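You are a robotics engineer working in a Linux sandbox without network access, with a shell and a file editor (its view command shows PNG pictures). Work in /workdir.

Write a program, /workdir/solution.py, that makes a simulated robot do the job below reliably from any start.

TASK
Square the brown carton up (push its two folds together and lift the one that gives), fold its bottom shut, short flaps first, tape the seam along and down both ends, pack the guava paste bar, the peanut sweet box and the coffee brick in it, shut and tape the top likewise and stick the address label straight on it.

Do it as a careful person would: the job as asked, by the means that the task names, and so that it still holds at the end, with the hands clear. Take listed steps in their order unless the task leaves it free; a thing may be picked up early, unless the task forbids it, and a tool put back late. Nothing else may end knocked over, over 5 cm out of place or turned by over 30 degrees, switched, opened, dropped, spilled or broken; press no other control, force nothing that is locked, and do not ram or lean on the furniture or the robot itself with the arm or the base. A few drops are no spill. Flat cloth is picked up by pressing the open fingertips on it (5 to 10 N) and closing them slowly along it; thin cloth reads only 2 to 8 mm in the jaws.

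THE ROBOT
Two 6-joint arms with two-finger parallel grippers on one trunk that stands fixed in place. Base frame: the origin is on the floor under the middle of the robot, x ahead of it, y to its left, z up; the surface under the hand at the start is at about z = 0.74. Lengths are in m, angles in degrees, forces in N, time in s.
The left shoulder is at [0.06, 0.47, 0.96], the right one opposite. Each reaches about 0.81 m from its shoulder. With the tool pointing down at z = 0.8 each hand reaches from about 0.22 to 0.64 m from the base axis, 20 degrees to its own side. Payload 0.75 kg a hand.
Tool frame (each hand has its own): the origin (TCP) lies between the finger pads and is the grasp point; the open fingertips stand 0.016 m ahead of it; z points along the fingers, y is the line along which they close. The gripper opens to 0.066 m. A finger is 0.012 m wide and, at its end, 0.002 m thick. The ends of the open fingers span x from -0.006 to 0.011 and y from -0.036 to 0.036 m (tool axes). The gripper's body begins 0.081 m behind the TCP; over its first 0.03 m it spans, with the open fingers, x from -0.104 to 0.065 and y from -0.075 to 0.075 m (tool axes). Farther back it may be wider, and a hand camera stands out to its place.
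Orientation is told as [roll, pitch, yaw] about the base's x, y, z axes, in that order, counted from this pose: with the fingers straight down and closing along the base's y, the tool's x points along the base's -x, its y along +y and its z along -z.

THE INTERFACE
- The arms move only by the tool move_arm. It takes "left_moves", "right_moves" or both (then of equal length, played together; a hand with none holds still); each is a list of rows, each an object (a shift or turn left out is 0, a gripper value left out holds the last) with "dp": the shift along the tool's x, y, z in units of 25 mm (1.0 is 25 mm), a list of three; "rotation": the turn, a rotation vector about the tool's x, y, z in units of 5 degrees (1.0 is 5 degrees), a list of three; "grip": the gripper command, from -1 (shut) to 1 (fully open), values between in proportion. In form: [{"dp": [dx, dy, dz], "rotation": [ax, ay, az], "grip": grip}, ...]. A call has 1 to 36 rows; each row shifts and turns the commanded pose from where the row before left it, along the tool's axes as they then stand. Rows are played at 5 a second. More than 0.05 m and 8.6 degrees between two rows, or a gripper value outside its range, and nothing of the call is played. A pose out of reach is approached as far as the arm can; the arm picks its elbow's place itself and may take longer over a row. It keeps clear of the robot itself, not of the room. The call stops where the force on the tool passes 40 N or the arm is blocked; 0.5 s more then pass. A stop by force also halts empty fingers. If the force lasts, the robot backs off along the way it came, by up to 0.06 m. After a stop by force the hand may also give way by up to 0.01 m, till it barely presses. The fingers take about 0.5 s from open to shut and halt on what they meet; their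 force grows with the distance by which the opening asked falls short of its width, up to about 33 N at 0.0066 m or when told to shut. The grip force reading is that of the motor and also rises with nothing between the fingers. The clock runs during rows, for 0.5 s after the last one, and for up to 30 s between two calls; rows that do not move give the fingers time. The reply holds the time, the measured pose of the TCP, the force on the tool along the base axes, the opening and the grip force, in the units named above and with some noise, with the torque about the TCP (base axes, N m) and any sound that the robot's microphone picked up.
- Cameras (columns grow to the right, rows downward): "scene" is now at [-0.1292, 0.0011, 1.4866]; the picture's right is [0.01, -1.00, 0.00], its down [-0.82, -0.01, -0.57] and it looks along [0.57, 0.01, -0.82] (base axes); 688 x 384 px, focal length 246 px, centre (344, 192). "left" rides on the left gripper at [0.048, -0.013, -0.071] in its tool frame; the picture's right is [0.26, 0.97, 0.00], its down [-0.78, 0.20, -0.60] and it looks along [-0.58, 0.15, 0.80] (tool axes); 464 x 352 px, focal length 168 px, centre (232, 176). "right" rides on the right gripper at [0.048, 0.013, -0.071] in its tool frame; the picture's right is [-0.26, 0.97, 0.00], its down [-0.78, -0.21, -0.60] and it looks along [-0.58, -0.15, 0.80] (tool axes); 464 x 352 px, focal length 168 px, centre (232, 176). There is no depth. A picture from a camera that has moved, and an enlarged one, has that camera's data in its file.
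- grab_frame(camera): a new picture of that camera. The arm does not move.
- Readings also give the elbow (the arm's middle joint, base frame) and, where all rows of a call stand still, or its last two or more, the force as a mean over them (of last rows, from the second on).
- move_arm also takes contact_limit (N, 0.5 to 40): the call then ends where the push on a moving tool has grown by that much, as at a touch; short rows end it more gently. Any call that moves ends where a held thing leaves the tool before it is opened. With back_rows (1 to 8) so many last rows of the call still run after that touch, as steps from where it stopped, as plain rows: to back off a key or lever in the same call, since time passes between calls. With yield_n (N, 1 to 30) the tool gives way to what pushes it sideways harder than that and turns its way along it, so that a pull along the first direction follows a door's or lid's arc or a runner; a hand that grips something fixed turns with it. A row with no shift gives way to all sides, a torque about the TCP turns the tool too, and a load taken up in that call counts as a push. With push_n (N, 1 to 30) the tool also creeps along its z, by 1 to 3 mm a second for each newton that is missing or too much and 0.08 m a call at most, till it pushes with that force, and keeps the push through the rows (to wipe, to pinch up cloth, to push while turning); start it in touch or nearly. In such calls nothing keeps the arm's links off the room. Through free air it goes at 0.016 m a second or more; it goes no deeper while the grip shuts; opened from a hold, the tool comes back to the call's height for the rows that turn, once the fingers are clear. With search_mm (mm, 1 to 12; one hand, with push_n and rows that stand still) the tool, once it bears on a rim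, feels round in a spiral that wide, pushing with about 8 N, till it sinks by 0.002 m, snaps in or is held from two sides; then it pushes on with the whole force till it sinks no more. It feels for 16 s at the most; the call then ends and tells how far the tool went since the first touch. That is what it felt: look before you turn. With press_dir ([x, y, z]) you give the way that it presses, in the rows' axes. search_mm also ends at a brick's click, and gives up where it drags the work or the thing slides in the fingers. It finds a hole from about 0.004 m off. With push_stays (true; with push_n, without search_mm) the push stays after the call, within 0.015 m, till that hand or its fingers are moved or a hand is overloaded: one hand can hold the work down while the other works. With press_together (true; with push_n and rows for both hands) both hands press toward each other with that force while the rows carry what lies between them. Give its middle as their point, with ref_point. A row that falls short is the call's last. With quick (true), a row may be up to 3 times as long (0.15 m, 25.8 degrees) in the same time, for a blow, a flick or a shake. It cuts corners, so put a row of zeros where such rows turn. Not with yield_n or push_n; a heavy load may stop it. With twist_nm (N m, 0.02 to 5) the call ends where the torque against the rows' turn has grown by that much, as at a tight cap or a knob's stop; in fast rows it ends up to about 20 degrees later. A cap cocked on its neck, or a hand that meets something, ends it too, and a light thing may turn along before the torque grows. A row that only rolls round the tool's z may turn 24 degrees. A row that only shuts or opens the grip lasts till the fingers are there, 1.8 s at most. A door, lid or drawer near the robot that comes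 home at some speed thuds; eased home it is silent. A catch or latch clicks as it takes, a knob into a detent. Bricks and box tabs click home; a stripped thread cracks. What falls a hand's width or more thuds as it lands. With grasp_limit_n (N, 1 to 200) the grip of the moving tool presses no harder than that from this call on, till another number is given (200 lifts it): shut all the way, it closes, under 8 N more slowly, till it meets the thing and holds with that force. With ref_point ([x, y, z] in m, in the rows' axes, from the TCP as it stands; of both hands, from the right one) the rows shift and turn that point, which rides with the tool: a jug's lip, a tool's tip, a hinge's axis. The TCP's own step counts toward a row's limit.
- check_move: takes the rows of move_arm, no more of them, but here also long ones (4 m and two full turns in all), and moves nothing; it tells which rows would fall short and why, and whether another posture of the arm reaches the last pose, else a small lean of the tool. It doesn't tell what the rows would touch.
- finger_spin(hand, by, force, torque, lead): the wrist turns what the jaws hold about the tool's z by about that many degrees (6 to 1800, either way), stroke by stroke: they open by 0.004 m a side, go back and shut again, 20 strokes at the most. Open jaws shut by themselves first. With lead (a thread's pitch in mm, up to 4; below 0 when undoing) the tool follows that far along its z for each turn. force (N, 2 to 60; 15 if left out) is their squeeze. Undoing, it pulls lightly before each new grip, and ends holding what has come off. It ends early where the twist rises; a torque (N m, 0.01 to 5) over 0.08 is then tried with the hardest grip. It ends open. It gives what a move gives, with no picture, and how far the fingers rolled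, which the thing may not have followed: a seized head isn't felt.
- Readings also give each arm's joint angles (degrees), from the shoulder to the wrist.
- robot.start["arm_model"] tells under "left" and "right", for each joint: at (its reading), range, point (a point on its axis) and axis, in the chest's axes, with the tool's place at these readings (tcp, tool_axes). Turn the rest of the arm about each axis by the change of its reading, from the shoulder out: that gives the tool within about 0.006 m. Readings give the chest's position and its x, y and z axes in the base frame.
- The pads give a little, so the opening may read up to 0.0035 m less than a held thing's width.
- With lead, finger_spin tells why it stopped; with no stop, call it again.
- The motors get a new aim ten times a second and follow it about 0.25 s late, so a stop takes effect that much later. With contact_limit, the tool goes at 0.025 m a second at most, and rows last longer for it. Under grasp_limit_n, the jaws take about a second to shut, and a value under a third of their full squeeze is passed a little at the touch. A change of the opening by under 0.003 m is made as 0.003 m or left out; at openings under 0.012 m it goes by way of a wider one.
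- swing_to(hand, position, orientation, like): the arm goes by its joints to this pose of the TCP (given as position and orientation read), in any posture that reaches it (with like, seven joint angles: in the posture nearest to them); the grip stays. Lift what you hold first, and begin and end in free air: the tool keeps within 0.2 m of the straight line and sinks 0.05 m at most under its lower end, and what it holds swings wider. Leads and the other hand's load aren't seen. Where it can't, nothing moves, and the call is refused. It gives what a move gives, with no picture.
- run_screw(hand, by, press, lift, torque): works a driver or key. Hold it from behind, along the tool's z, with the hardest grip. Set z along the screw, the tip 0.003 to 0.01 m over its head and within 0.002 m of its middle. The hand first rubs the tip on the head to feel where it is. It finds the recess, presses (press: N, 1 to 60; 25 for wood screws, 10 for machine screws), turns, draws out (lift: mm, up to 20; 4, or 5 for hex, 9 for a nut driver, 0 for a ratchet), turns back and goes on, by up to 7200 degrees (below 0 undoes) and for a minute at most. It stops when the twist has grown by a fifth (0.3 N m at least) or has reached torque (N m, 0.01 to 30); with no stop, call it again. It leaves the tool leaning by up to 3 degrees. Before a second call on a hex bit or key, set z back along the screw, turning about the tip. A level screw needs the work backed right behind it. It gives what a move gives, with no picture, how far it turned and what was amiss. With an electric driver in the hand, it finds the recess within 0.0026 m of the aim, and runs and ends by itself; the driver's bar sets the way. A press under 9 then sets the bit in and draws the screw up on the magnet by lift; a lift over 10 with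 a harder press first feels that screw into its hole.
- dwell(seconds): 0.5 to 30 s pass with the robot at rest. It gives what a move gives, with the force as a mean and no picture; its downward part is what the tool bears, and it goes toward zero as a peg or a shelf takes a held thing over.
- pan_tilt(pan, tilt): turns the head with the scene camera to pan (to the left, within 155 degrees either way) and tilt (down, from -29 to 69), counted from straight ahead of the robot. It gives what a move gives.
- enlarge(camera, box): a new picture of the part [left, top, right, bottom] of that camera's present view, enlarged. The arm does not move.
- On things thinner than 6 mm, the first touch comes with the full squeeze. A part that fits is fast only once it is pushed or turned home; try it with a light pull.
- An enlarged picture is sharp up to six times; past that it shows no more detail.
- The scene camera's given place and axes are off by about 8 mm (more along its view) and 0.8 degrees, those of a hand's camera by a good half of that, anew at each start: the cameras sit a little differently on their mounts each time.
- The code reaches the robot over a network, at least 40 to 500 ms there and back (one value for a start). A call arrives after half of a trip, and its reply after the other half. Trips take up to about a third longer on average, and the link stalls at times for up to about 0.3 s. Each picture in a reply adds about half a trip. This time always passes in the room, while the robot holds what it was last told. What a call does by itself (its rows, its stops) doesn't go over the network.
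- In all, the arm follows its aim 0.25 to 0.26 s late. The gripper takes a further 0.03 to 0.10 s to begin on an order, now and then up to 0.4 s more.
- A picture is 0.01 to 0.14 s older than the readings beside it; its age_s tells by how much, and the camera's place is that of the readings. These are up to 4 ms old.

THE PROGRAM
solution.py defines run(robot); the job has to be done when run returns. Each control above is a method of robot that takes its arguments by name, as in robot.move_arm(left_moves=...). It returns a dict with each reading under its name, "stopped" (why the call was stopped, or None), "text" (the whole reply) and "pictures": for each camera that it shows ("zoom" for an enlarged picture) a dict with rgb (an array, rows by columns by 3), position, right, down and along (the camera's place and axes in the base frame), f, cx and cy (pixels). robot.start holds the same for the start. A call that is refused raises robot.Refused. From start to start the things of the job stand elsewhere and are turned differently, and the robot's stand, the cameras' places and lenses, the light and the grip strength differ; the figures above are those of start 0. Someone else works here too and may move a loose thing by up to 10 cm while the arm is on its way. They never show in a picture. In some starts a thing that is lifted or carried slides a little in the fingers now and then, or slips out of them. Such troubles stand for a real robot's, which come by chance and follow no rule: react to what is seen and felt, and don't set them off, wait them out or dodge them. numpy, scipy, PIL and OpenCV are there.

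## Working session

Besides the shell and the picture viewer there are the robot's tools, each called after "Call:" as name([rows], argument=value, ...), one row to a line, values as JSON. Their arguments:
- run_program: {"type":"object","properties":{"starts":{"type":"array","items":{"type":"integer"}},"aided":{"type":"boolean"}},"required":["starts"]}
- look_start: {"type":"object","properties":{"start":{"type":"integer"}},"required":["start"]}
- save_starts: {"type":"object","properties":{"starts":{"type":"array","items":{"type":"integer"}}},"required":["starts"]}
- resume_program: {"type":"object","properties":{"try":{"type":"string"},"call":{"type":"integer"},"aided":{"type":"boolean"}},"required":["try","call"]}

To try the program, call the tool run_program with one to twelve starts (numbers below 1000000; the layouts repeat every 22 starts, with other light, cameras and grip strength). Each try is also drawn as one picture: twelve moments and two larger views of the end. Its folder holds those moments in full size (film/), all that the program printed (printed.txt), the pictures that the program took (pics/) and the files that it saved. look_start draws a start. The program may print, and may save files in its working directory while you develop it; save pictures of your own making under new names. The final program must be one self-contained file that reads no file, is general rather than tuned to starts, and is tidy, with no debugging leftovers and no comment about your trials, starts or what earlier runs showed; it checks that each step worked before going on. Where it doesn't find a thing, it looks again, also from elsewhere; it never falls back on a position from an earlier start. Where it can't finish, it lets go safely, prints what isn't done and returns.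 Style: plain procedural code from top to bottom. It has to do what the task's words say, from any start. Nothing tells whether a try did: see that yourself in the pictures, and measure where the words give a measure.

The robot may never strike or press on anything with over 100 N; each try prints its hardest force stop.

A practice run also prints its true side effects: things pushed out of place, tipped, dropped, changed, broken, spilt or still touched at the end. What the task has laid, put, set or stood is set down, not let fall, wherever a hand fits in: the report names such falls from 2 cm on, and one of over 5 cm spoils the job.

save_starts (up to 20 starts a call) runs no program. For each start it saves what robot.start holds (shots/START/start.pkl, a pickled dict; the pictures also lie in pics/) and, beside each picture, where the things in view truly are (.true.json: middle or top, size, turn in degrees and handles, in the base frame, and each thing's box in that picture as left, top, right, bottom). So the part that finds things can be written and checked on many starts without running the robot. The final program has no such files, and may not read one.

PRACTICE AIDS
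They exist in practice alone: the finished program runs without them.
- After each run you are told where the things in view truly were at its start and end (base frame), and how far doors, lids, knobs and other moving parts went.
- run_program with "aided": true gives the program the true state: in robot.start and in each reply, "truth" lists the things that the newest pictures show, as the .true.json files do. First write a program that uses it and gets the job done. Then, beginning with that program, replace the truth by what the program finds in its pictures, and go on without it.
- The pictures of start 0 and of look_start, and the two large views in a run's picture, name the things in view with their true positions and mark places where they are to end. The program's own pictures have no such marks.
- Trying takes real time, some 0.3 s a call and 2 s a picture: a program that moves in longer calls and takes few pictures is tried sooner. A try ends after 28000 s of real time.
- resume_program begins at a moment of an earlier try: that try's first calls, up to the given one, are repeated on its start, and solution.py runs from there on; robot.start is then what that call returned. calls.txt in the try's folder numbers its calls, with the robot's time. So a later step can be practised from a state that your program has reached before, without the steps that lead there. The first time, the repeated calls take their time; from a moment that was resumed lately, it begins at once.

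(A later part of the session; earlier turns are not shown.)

```bash
cd /workdir/dev; mkdir -p old/r137; cp core.py cam.py see.py cal.py things.py sq.py turn.py flap.py tape.py pack.py label.py job.py dbg.py old/r137/
cat sq.py; ls ../runs/137_start58/ ../runs/137_start58/film | head -70 | tr '\n' ' '
```

```text
# ---------------------------------------------------------------- squaring

MIDDLE, FLAT = V(0.42, 0.0, TABLE), 2


def both(value):
    return dict.fromkeys(HANDS, value)


def outline(parts):
    """Points along the edges of a thing, as seen from above."""
    hulls = [cv2.convexHull(points[:, :2].astype('f'))[:, 0] for _, points in parts]
    return np.concatenate([np.linspace(hull, np.roll(hull, 1, 0), 1 + 48 // len(hull)).reshape(-1, 2) for hull in hulls])


def room(x, others):
    """How far other things are from the flat carton, and how far from the fingers that will square it."""
    points = (others - x[:2]) @ rot(Z, x[2])[:2, :2]
    def gap(low, high):
        d = np.maximum(low - points, points - high)
        return (np.linalg.norm(np.maximum(d, 0), axis=1) + np.minimum(d.max(1), 0)).min()
    return gap(V(-0.135, -0.293), V(0.135, 0.123)), min(gap(V(-0.022, 0), V(0.022, 0.17)), gap(V(-0.055, -0.325), V(0.075, 0)))


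def best_place(x, others):
    """The nearest place to which the flat carton can be slid so that the fingers have room and the arms reach well."""
    def merit(goal):
        brushes = min(room(x + (goal - x) * t, others)[0] for t in (0.5, 1)) - min(room(x, others)[0], 0.005)
        return (min(room(goal, others)[1], 0.008) + 2 * min(brushes, 0) - 0.001 * max(abs(goal[2]) - 10, 0)
                - 0.03 * np.linalg.norm((goal - x) * (1, 1, 0.003)) - 0.003 * np.any(goal != x))
    return max([x] + [V(a, x[1] + b, yaw) for a in np.arange(0.375, max(x[0], 0.39), 0.015)
                      for b in np.arange(-0.06, 0.061, 0.01) for yaw in (-10, -5, 0, 5, 10)], key=merit)


def slide_flat(start, goal):
    """Slide the flat carton with the fingertips on it."""
    def hands(x, z):
        return {h: poke(V(*x[:2], TABLE + z) + v * along(x[2] + 90), -SIDE[h] * 50, 20) for h, v in zip(HANDS, (0.08, -0.23))}
    down = {'push_n': 5, 'press_dir': list(aim(0, 20).T @ -Z)}
    for h in HANDS:
        swing(h, hands(start, 0.15)[h])
    move(**hands(start, 0.06), grips=both(-1))
    stays(tube, start, 0.9, trust=400)
    move(**hands(start, 0.04), speed=0.05)
    learn(*HANDS)
    move(**hands(start, 0.014), speed=0.04, hold=6, **down); sh('onflat',*HANDS,a=True)
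    drag = {h: 2 * unit(hands(goal, 0)[h][0] - hands(start, 0)[h][0]) for h in HANDS}
    move(**hands(start + 0.15 * (goal - start), 0.014), speed=0.03, push=drag, **down)
    move(**hands(goal, 0.014), speed=0.04, hold=2, **down); sh('slid',*HANDS,a=True)
    move(**hands(goal, 0.05), speed=0.05, push=both(0 * Z))
    withdraw()


def stop_pose(c, yaw, tilt, out=0.0, up=0.0):
    """The left hand's shut fingers against the left fold of the lying carton."""
    u = along(yaw)
    return tip(c + (0.124 + out) * along(yaw + 90) + (0.002 + up) * Z, frame(rot(u, -tilt) @ -Z, u))


def hook_pose(c, yaw, angle, out=0.0, up=0.0):
    """The right hand's open jaws at the right fold, when that is raised by the angle."""
    u, v = along(yaw), along(yaw + 90)
    roll, tilt, lean, under = (np.interp(angle, (0, 14, 55, 90), k) for k in (
        (-75, -75, 0, 0), (20, 20, 28, 28), (-5, -5, 10, 15), (0.012, 0.012, 0.028, 0.031)))
    R = rot(Z, yaw + roll) @ rot(X, tilt) @ DOWN @ rot(Y, -lean)
    fold = c - 0.12 * v + 0.0035 * Z + 0.17 * rot(u, -angle) @ -v
    inward = np.interp(angle, (14, 55, 65, 90, 125), (-0.005, 0.014, 0.01, -0.0035, -0.024))
    return tip(fold + (0.0035 - under + up) * Z + (inward - out) * v + 0.034 * R[:, 1], R)


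def find_lying():
    """The middle and turn of the lying carton, and how far it is open."""
    return find('carton', tube, [(yaw, angle) for yaw in range(-45, 46, 15) for angle in (2, 30, 60, 90)], 0, 0.9)


def make_room(x):
    """Slide the flat carton to where there is room to square it."""
    others = outline(flat_on(GUN, 0)(*find_gun()) + [part for name in GOODS for part in ware(name)(*find_ware(name))])
    for _ in range(2):
        goal = best_place(x[:3], others); tell('room', x, room(x, others), goal, room(goal, others))
        if np.linalg.norm((goal - x[:3]) * (1, 1, 0.002)) > 0.008:
            slide_flat(x[:3], goal)
            x = find_lying()
    return x


def land_at_folds(x, angle):
    """Set the left hand on the table behind the left fold, and the right one beside the right fold."""
    c, yaw, out = V(*x[:2], TABLE), x[2], 0.01 + 0.0005 * angle
    swing('left', stop_pose(c, yaw, 10, 0.012, 0.15))
    swing('right', hook_pose(c, yaw, angle, out, 0.15 - 0.001 * angle))
    move(stop_pose(c, yaw, 10, 0.012, 0.07), hook_pose(c, yaw, angle, out, 0.07), grips={'left': -1, 'right': 1})
    stays(tube, x, 0.9, trust=400)
    for out in (out, out + 0.008):
        move(stop_pose(c, yaw, 10, 0.012, 0.022), hook_pose(c, yaw, angle, out, 0.022 if angle == FLAT else 0.004), speed=0.05)
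        learn(*HANDS)
        move(stop_pose(c, yaw, 15, 0.012, 0.004), hook_pose(c, yaw, angle, out, 0.004) if angle == FLAT else None, speed=0.04, push_n=4, hold=5); sh('table',*HANDS); snap('table',c-0.08*Y)
        if angle != FLAT or lag('right')[2] > -0.002:
            return


def open_up(x):
    """Push the folds together and lift the right one, till the walls stand upright in the middle of the table."""
    def squeeze(f, left, right):
        return {'left': -f * along(yaw + 90) - left * Z, 'right': f * along(yaw + 90) - right * Z}
    def span():
        (p, R), (q, Q) = now('left'), now('right')
        return np.linalg.norm(p + TIP * R[:, 2] - q - Q @ V(0, -0.034, TIP))
    start = c, yaw = V(*x[:2], TABLE), x[2]
    first = x[3] if x[3] >= 12 else FLAT
    land_at_folds(x, first)
    if first == FLAT:
        move(stop_pose(c, yaw, 27, 0, 0.004), hook_pose(c, yaw, FLAT, 0, 0.004), speed=0.02, push_n=4, push=squeeze(4, 0, 0), hold=2)
        move(stop_pose(c, yaw, 27, 0, 0.004), hook_pose(c, yaw, FLAT, 0, 0.004), push=squeeze(18, 2, 0), hold=4); sh('squeezed',*HANDS,a=True)
    flat, angles = span(), (7, 14, 24, 30, 36, 41, 46, 51, 57, 64, 72)
    for angle in [a for a in angles if a > min(first, 70)]:
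        f, t = np.interp(angle, (14, 24, 36, 46, 72), (18, 14, 10.5, 8.5, 7.5)), np.interp(angle, (24, 50, 72), (0, 0.3, 1))
        c, yaw = start[0] + t * (MIDDLE - start[0]), start[1] * (1 - t)
        up = np.interp(angle, (36, 62), (0, 0.03))
        f = min(f, 0.058 / give('right', along(yaw + 90))) if angle > 7 else f
        move(stop_pose(c, yaw, 27 + 25 * t, 0.002 * t - up / np.tan(np.radians(angle)), 0.004 + up), hook_pose(c, yaw, angle, 0, 0.004),
             speed=0.04, turn=15, push=squeeze(f, 2 - 2 * t, 0)); tell(angle, round(1000*flat), round(1000*(flat-span())), T.get('left wall',{}).get('now'), lag('left')*1000, lag('right')*1000)
        if first == FLAT and angle == 36 and not 0.008 < flat - span() < 0.045:
            move([stop_pose(c, yaw, 27, 0, 0.004)], [hook_pose(c, yaw, a, 0, 0.004) for a in (24, 14, 4)], speed=0.07, push=squeeze(4, 0, 0))
            move(stop_pose(c, yaw, 15, 0.012, 0.01), hook_pose(c, yaw, FLAT, 0.01, 0.01), speed=0.04, push=both(0 * Z))
            raise Trouble('the carton does not open')
    for f in (5, 7, 9, 11):
        move(stop_pose(c, yaw, 55, 0.002, 0.034), hook_pose(c, yaw, 90), speed=0.06, push=squeeze(f, 0, 2)); sh('upright%d'%f,*HANDS,a=True)
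        if (lag('right') - lag('left')) @ Y < 0:
            break
    go('right', S['goal']['right'], push_n=13, press_dir=list(S['goal']['right'][1].T @ -Z), hold=7); sh('press',*HANDS,a=True)
    require(abs(lag('right')[2]) < 0.02, "the carton's corner is not between the fingers")
    go('left', [stop_pose(c, yaw, 55, 0.02, 0.04), stop_pose(c, yaw, 50, 0.04, 0.09), stop_pose(c, yaw, 40, 0.15, 0.15)], push=0 * Z)


def overbend():
    """With the right hand on the carton's upper corner, lean the walls so far over that they spring back to square."""
    def leaning(angle, tilt=8):
        R = rot(X, tilt) @ DOWN @ rot(Y, -20)
        return tip(finger + 0.17 * (rot(X, -angle) @ -Y - Z) - 0.034 * R[:, 1], R)
    p, R = now('right')
    finger = p + R @ V(0, 0.034, TIP)
    settle('right', -13 * Z)
    go('right', [leaning(95, 18), leaning(104)], push_n=12, speed=0.04)
    settle('right', -11 * Z)
    go('right', [leaning(a) for a in (111, 118, 125, 132)], speed=0.05, push=-3 * Z, hold=30); sh('over','right',a=True)
    go('right', [leaning(a) for a in (115, 105, 95)], speed=0.05, push=0 * Z)
    shift('right', V(0, -0.02, 0.06))
    shift('right', V(0, -0.15, 0.03))


def square():
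    x = find_lying()
    if x[3] < 75:
        open_up(make_room(x) if x[3] < 12 else x)
        overbend()
        withdraw()
        x = find_lying(); sh('square',a=True)
    require(75 <= x[3] < 108, 'the carton does not stay square')
    return x
../runs/137_start58/: calls.txt film film.png log.txt pics printed.txt s01_table.json s01_table.png s02_stand.json s02_stand.png s03_stays_red3.json s03_stays_red3.png s04_fit.json s04_fit.png s05_fit.json s05_fit.png s06_taped.json s06_taped.png s07_caged.json s07_caged.png s08_flipped.json s08_flipped.png s09_stays_red1.json s09_stays_red1.png s10_entry.json s10_entry.png s11_entry2.json s11_entry2.png s12_inside.json s12_inside.png s13_stays_orange1.json s13_stays_orange1.png s14_entry.json s14_entry.png s15_entry2.json s15_entry2.png s16_inside.json s16_inside.png s17_stays_green1.json s17_stays_green1.png s18_entry.json s18_entry.png s19_entry2.json s19_entry2.png s20_inside.json s20_inside.png s21_stays_red3.json s21_stays_red3.png s22_fit.json s22_fit.png s23_fit.json s23_fit.png s24_taped.json s24_taped.png s25_trouble.json s25_trouble.png s26_taped.json s26_taped.png s27_stays_red3.json s27_stays_red3.png s28_poor_brown5.json s28_poor_brown5.png s29_fit.json s29_fit.png s30_fit.json s30_fit.png s31_trouble.json s31_trouble.png s32_taped.json 
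```

View /workdir/runs/137_start58/film.png

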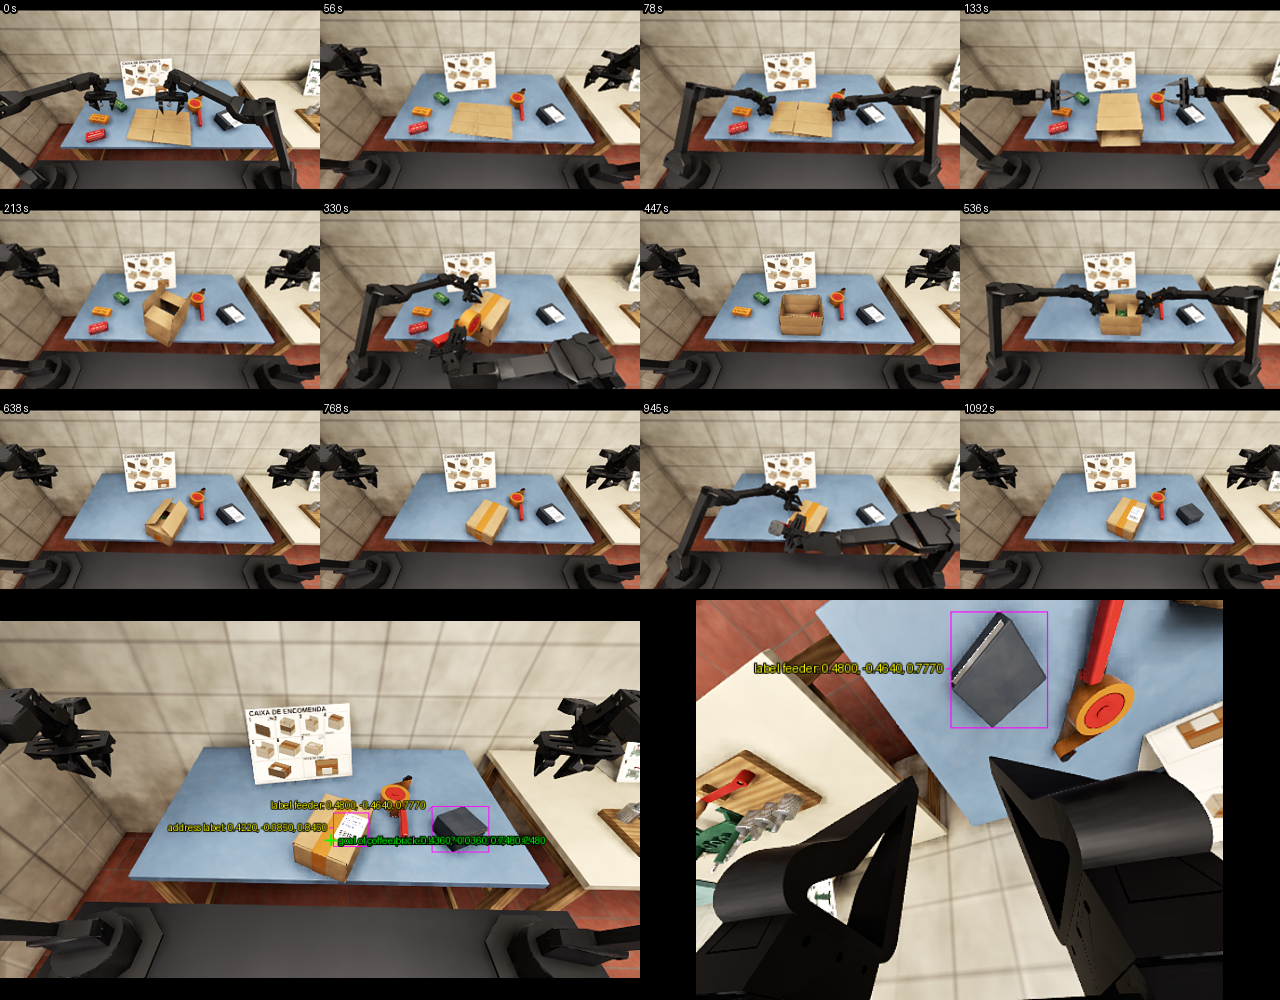

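```bash
cd /workdir/dev; ls; wc -l core.py cam.py see.py cal.py things.py sq.py turn.py flap.py tape.py pack.py label.py job.py dbg.py all.py; cat mk.sh; cat all.py
```

```text
all.py
cal.py
cal_start4.pkl
cal_start5.pkl
cam.py
core.py
dbg.py
dry.py
e41.py
e42.py
e43.py
e44.py
e45.py
e46.py
e50.py
e51.py
e52.py
e53.py
e_res.py
e_t.py
flap.py
job.py
k16.py
k18.py
k19.py
k20.py
k21.py
k22.py
k23.py
k24.py
k25.py
k26.py
k27.py
k30.py
k31.py
k32.py
k33.py
k34.py
k35.py
k36.py
k37.py
k38.py
k40.py
k41.py
k42.py
k43.py
k50.py
k51.py
k52.py
k53.py
k54.py
k60.py
k61.py
k62.py
k63.py
k64.py
k65.py
k70.py
k71.py
k72.py
k73.py
k74.py
label.py
last.sh
lay.py
layouts.json
lg.sh
look.py
marg.py
mk.sh
mont.py
off.py
old
ov.py
pack.py
rect.py
res.sh
see.py
sq.py
sub.py
tape.py
things.py
tp.py
turn.py
x1.py
x2.py
x3.py
x4.py
x5.py
  401 core.py
   56 cam.py
   86 see.py
   84 cal.py
  110 things.py
  162 sq.py
  119 turn.py
  105 flap.py
  222 tape.py
  129 pack.py
   97 label.py
   33 job.py
  122 dbg.py
    2 all.py
 1728 total
#!/bin/bash
# mk.sh eN.py : all parts + dev hooks + experiment -> ../solution.py
cd /workdir/dev; cat core.py cam.py see.py cal.py things.py sq.py turn.py flap.py tape.py pack.py label.py job.py dbg.py "$@" > ../solution.py; python3 -m py_compile ../solution.py
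def main(robot):
    do_steps(0)
```

```bash
cd /workdir/dev; cat core.py
```

```text
import re
from contextlib import suppress
import numpy as np
import cv2
from scipy.optimize import least_squares, minimize
from scipy.spatial.transform import Rotation as Rot

X, Y, Z = np.eye(3)
DOWN = np.diag([-1.0, 1.0, -1.0])
HANDS = ('left', 'right')
SIDE = {'left': 1, 'right': -1}
SHOULDER = {'left': np.array([0.06, 0.47, 0.96]), 'right': np.array([0.06, -0.47, 0.96])}
TABLE = 0.74
TIP = 0.0155
STIFFNESS = np.array([78.0, 750.0, 700.0, 33.0, 110.0, 8.0])
SENSE = {'left': np.array([-1, 1, 1, -1, 1, -1]), 'right': np.ones(6)}
PARK = (-10, -15, 100, 0, 80, 0)
S = {}


class Trouble(Exception):
    """A step could not be done."""


# ---------------------------------------------------------------- geometry

def V(*a):
    return np.array(a, float)


def unit(v):
    return np.asarray(v, float) / np.linalg.norm(v)


def rot(axis, deg):
    return cv2.Rodrigues(unit(axis) * np.radians(deg))[0]


def turned(v):
    return cv2.Rodrigues(np.radians(v))[0]


def rotvec(R):
    return Rot.from_matrix(R).as_rotvec(degrees=True)


def wrap(a, period=360.0):
    return (a + period / 2) % period - period / 2


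def heading(v):
    return np.degrees(np.arctan2(v[1], v[0]))


def along(deg):
    return V(np.cos(np.radians(deg)), np.sin(np.radians(deg)), 0)


def frame(z, y):
    """Tool axes with the fingers along z, closing as nearly as may be along y."""
    z = unit(z)
    y = unit(y - z * (z @ y))
    return np.stack([np.cross(y, z), y, z], 1)


def aim(azimuth, tilt, roll=0.0):
    """Tool axes with the fingers tilted from straight down toward the azimuth."""
    return rot(Z, azimuth) @ rot(Y, -tilt) @ DOWN @ rot(Z, roll)


def tip(p, R):
    """The pose that puts the middle of the fingertips at p."""
    return p - TIP * R[:, 2], R


def poke(p, azimuth, tilt):
    return tip(p, aim(azimuth, tilt))


def between(a, b, t):
    return a[0] + (b[0] - a[0]) * t, a[1] @ turned(rotvec(a[1].T @ b[1]) * t)


def forward(h, q):
    """Pose of the TCP at the joint angles q."""
    R, p = rot(Z, q[0]) @ rot(Y, q[1]), SHOULDER[h]
    p = p + R @ V(0.06, 0, 0.3)
    R = R @ rot(Y, q[2])
    p = p + 0.3 * R[:, 2]
    R = R @ rot(Z, q[3]) @ rot(Y, q[4]) @ rot(Z, q[5])
    return p + 0.2 * R[:, 2], R


def joints(h, pose, near=np.zeros(6)):
    """Joint angles for a pose, with the wrist in the posture nearest to `near`."""
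    p, R = pose
    w = p - 0.2 * R[:, 2] - SHOULDER[h]
    d = np.clip(np.linalg.norm(w), 0.05, 0.6055)
    lift = np.degrees(np.arctan2(np.hypot(w[0], w[1]), w[2]))
    upper = lift - np.degrees(np.arccos((0.0036 + d * d) / (0.61188 * d)))
    lower = lift + np.degrees(np.arccos((d * d - 0.0036) / (0.6 * d)))
    M = (rot(Z, heading(w)) @ rot(Y, lower)).T @ R
    bend, a = np.degrees(np.arccos(np.clip(M[2, 2], -1, 1))), heading(M[:, 2])
    if abs(wrap(a - near[3])) > 90:
        a, bend = a + 180, -bend
    a = near[3] + wrap(a - near[3])
    roll = heading(((rot(Z, a) @ rot(Y, bend)).T @ M)[:, 0])
    return V(heading(w), upper - 11.31, lower - upper + 11.31, a, bend, near[5] + wrap(roll - near[5]))


def margin(h, pose, near=np.zeros(6)):
    """Degrees that the tightest joint has to spare at a pose."""
    q = joints(h, pose, near)
    return min(103 + SIDE[h] * q[0], 68 - q[1], q[2] - 24, 165 - q[2], 172 - abs(q[3]), 123 - q[4], q[4] + 100, 172 - abs(q[5]))


# ---------------------------------------------------------------- arms

def take(reply):
    if 'left_position' in reply:
        S['r'] = reply
    note(reply)
    return reply


def wait(seconds):
    take(S['robot'].dwell(seconds=seconds))


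def told(h):
    """The hand's pose as the motors tell it."""
    r = S['r']
    return V(*r[h + '_position']), Rot.from_euler('xyz', r[h + '_orientation'], degrees=True).as_matrix() @ DOWN


def read_joints(h):
    return joints(h, told(h), np.delete(S['r'][h + '_joint angles'], 2) * SENSE[h]) + S['offset'][h]


def now(h):
    return forward(h, read_joints(h))


def force(h):
    return V(*S['r'][h + '_force'])


def width(h):
    return S['r'][h + '_gripper_width']


def holds(h, least=0.001, most=0.064):
    return least < width(h) < most and S['r'][h + '_grip_force'] > 5


def torques(h, q, push, point=TIP * Z):
    """Joint torques with which a point that rides with the tool pushes with the given force."""
    R, p, axes, points = np.eye(3), SHOULDER[h], [], []
    for axis, angle, link in zip((Z, Y, Y, Z, Y, Z), q, (0 * Z, V(0.06, 0, 0.3), 0.3 * Z, 0 * Z, 0.2 * Z, point)):
        axes.append(R @ axis)
        points.append(p)
        R = R @ rot(axis, angle)
        p = p + R @ link
    return np.cross(axes, p - np.array(points)) @ push


def give(h, d):
    """How far the fingertips yield along d for each newton."""
    return np.sum(torques(h, S['q'][h], d) ** 2 / STIFFNESS)


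def lead(h, q):
    """What the command has to lie beyond the joint angles q, for sag, friction and the push asked."""
    upper, hand = 0.306 * np.sin(np.radians(q[1] + 11.3)), 0.7 * torques(h, q, -Z)
    hand[1] = 0.15 * forward(h, q)[1][:, 2] @ along(q[0])
    drag = V(0.15, 0.52 + 1.6 * max(upper, 0), 0.52, 0.22, 0.27, 0.25)
    sag = V(0, -0.45 - 3.3 * upper - 1.9 * hand[1], -0.4, -1.6 * hand[3], -0.15 * np.cos(np.radians(q[3])) - 1.6 * hand[4], 0)
    effort = torques(h, q, S['push'][h], S['point'][h]) + torques(h, q, *S['load'][h])
    return drag * S['slip'][h] + sag + S['bias'][h] + np.degrees(effort / STIFFNESS) - S['offset'][h]


def bear(h, weight=0.0, middle=0 * Z, point=TIP * Z):
    """Note what the hand carries, and with which point of that it will push; both in the tool's axes."""
    S['load'][h], S['point'][h] = (weight * Z, middle), point


def adopt(h):
    """Take the place where the hand is for the place where it should be."""
    S['goal'][h], S['q'][h] = now(h), read_joints(h)


def settle(h, push):
    """Start afresh from the readings, knowing only with what force the hand pushes."""
    adopt(h)
    S['push'][h] = push
    S['cmd'][h] = forward(h, S['q'][h] + lead(h, S['q'][h]))[0], S['cmd'][h][1]


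def begin(robot):
    S.update(robot=robot, goal={}, q={}, cmd={}, slip={}, bias={}, push={}, point={}, load={}, whole={}, taken={}, drifted=set(HANDS))
    S.update(offset={h: np.zeros(6) for h in HANDS}, mount={c: np.zeros(6) for c in HANDS + ('scene',)})
    take(robot.start)
    for h in HANDS:
        S['slip'][h], S['bias'][h], S['push'][h] = np.zeros(6), np.zeros(6), np.zeros(3)
        bear(h)
        adopt(h)
        S['cmd'][h] = forward(h, S['q'][h] + lead(h, S['q'][h]))


def commands(paths, push):
    """For each row, the pose to send to each hand, so that it passes its path with the push asked."""
    count = len(next(iter(paths.values())))
    steps = {h: (f - S['push'][h]) / count for h, f in push.items()}
    sent = [{h: S['cmd'][h] for h in paths}]
    for k in range(count):
        row, last = {}, sent[-1]
        for h, path in paths.items():
            q = joints(h, path[k], S['q'][h])
            check_reach(h, path[k], q)
            S['push'][h] = S['push'][h] + steps.get(h, 0)
            S['slip'][h] = np.clip(S['slip'][h] + (q - S['q'][h]) / 0.2, -1, 1)
            S['q'][h], S['goal'][h], row[h] = q, path[k], forward(h, q + lead(h, q))
        n = 1 + int(max(max(np.linalg.norm(row[h][0] - last[h][0]) / 0.048,
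                            np.linalg.norm(rotvec(last[h][1].T @ row[h][1])) / 8.4) for h in paths))
        sent += [{h: between(last[h], row[h], (i + 1) / n) for h in paths} for i in range(n)]
    return sent


def play(paths, grips, push=None, **options):
    """Play poses at five a second, easing over to the push asked."""
    everything = commands(paths, push or {})
    for first in range(0, len(everything) - 1, 36):
        sent, rows = everything[first:first + 37], {}
        for h in paths:
            rows[h + '_moves'] = [{'dp': (a[h][1].T @ (b[h][0] - a[h][0]) / 0.025).tolist(),
                                   'rotation': (rotvec(a[h][1].T @ b[h][1]) / 5).tolist(),
                                   **({'grip': float(grips[h])} if h in grips else {})} for a, b in zip(sent, sent[1:])]
        reply = take(S['robot'].move_arm(**rows, **options))
        S['cmd'].update(sent[-1])
        if first + 37 >= len(everything):
            S['q'].update({h: joints(h, S['goal'][h], read_joints(h)) for h in paths if abs(read_joints(h) - S['q'][h])[3] > 90})
        why = reply['stopped'] or next((key for key in reply if 'out of reach' in key), None)
        if why or 'push_n' in options:
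            S['drifted'] |= set(paths)
        if why:
            said(why)
            row = re.search(r'row (\d+)', why)
            for h in paths:
                adopt(h)
                S['push'][h] = np.zeros(3)
                if not reply['stopped']:
                    S['cmd'][h] = forward(h, S['q'][h] + lead(h, S['q'][h]))
                elif row and "row's line" in why:
                    k = min(int(row.group(1)), len(sent) - 1)
                    (a, _), (b, R) = sent[k - 1][h], sent[k][h]
                    S['cmd'][h] = a + (b - a) * ((told(h)[0] - a) @ (b - a)) / ((b - a) @ (b - a) + 1e-9), R
                else:
                    S['cmd'][h] = told(h)
            raise Trouble('a move was cut short (%s)' % why.split(';')[0])


def move(left=None, right=None, speed=0.18, turn=35, grips=None, hold=0, **options):
    """Move one or both hands in straight lines through a pose or a list of poses."""
    ways = {h: w if isinstance(w, list) else [w] for h, w in zip(HANDS, (left, right)) if w is not None}
    paths, last = {h: [] for h in ways}, dict(S['goal'])
    for k in range(max(len(w) for w in ways.values())):
        goal = {h: w[min(k, len(w) - 1)] for h, w in ways.items()}
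        n = max(max(np.linalg.norm(goal[h][0] - last[h][0]) / speed,
                    np.linalg.norm(rotvec(last[h][1].T @ goal[h][1])) / turn) for h in ways)
        n = max(1, int(np.ceil(5 * n - 1e-6)))
        for h in ways:
            paths[h] += [between(last[h], goal[h], (i + 1) / n) for i in range(n)]
        last.update(goal)
    play({h: paths[h] + [last[h]] * hold for h in ways}, grips or {}, **options)


def glide(goal, **options):
    """Move the arms evenly to these joint angles."""
    rows = 1 + int(max(np.abs((q - S['q'][h]) / (6, 6, 7, 9, 9, 12)).max() for h, q in goal.items()))
    play({h: [forward(h, S['q'][h] + (q - S['q'][h]) * (k + 1) / rows) for k in range(rows)] for h, q in goal.items()}, {}, **options)


def swing(h, pose, near=np.zeros(6)):
    """Go to a pose by the joints, into the wrist posture nearest to `near`."""
    def reaches(q):
        slip = np.clip((q - S['q'][h]) / 0.2, -1, 1)
        S['slip'][h], S['bias'][h], S['push'][h] = slip, np.zeros(6), np.zeros(3)
        p, R = forward(h, q + lead(h, q))
        with suppress(S['robot'].Refused):
            reply = take(S['robot'].swing_to(hand=h, position=p.tolist(), like=np.insert(q * SENSE[h], 2, 0).tolist(),
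                                             orientation=Rot.from_matrix(R @ DOWN).as_euler('xyz', degrees=True).tolist()))
            S['goal'][h], S['q'][h], S['cmd'][h] = forward(h, q), q, (p, R)
            S['drifted'].discard(h)
            require(not reply['stopped'], 'the %s arm met something' % h)
            return True
        said('swing refused %s %s' % (S['q'][h].round(), q.round()))
    goal = joints(h, pose, near)
    if not reaches(goal):
        for q in ((goal + S['q'][h]) / 2 + V(0, -8, -5, 0, 0, 0), goal):
            if not reaches(q):
                glide({h: q})


def park(*hands):
    """Take the hands up and aside, out of the scene camera's way."""
    for h in hands:
        swing(h, forward(h, PARK * SENSE[h]))


def back(pose, d):
    return pose[0] - d * pose[1][:, 2], pose[1]


def withdraw():
    """Draw the hands back and up from wherever they are, as far as the arms allow, and park them."""
    for h in HANDS:
        if not holds(h):
            bear(h)
        if np.abs(S['q'][h] - PARK * SENSE[h]).max() > 3:
            for way in (-0.06 * S['goal'][h][1][:, 2], 0.08 * Z + 0.04 * unit(SHOULDER[h] - S['goal'][h][0])):
                if S['goal'][h][0][2] < 1.04:
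                    with suppress(Trouble):
                        shift(h, way, push=0 * Z)
            park(h)


def put_back(h, hanging=0):
    """Set what the hand holds down where it was taken; in an arc if its far end (1) or near end (-1) hangs down."""
    def arc(a):
        return p + 0.1 * np.sin(a) * Z - 0.08 * hanging * (1 - np.cos(a)) * R[:, 0] * (1, 1, 0), R
    (p, R), posture = S['taken'].pop(h)
    withdraw()
    swing(h, (arc(1.3)[0] + 0.07 * Z, R), posture)
    go(h, arc(1.3), speed=0.05)
    learn(h)
    go(h, [arc(a) for a in (1, 0.7, 0.35, 0)], speed=0.04, hold=1); sh('put',h)
    bear(h)
    grip(h, min(width(h) / 0.033 - 0.3, 1))
    go(h, back((p, R), 0.07), speed=0.06)
    withdraw()


def attempt(step, *args):
    """Do a step, beginning it again if it goes wrong."""
    for _ in range(5):
        try:
            return step(*args)
        except Trouble as trouble:
            failed(step, trouble)
            withdraw()
    return step(*args)


def go(h, way, grip=None, push=None, **options):
    move(**{h: way}, grips=None if grip is None else {h: grip}, push=None if push is None else {h: push}, **options)


def shift(h, d, **options):
    go(h, (S['goal'][h][0] + d, S['goal'][h][1]), **options)


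def grip(h, value, **options):
    play({h: [S['goal'][h]]}, {h: value}, **options)


def press(h, newtons):
    """Lean on what is under the fingertips, and go on leaning."""
    go(h, S['goal'][h], push_n=newtons, press_dir=list(S['goal'][h][1].T @ -Z), push_stays=True, hold=8)
    settle(h, -newtons * Z)


def learn(*hands):
    """In free air: learn by how much the joints miss their aim, and allow for it from now on."""
    for h in hands:
        p, R = now(h)
        if h in S['drifted']:
            S['drifted'].discard(h)
            S['cmd'][h], p = (S['cmd'][h][0] - lag(h), S['cmd'][h][1]), S['goal'][h][0]
        miss = S['q'][h] - joints(h, (p, R), S['q'][h])
        if abs(S['q'][h][4]) < 15:
            miss[5], miss[3] = miss[5] + miss[3], 0
        S['bias'][h] = np.clip(S['bias'][h] + miss, -5, 5)


def arrive(*hands, within=0.003):
    """In free air: make good what the hands still miss of their aim."""
    for _ in range(3):
        if max(np.linalg.norm(lag(h)) for h in hands) < within:
            return
        learn(*hands)
        move(**{h: S['goal'][h] for h in hands}, hold=1)


def require(condition, complaint):
    if not condition:
        raise Trouble(complaint)


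def lag(h):
    """From where the hand is to where it should be."""
    return S['goal'][h][0] - now(h)[0]
```

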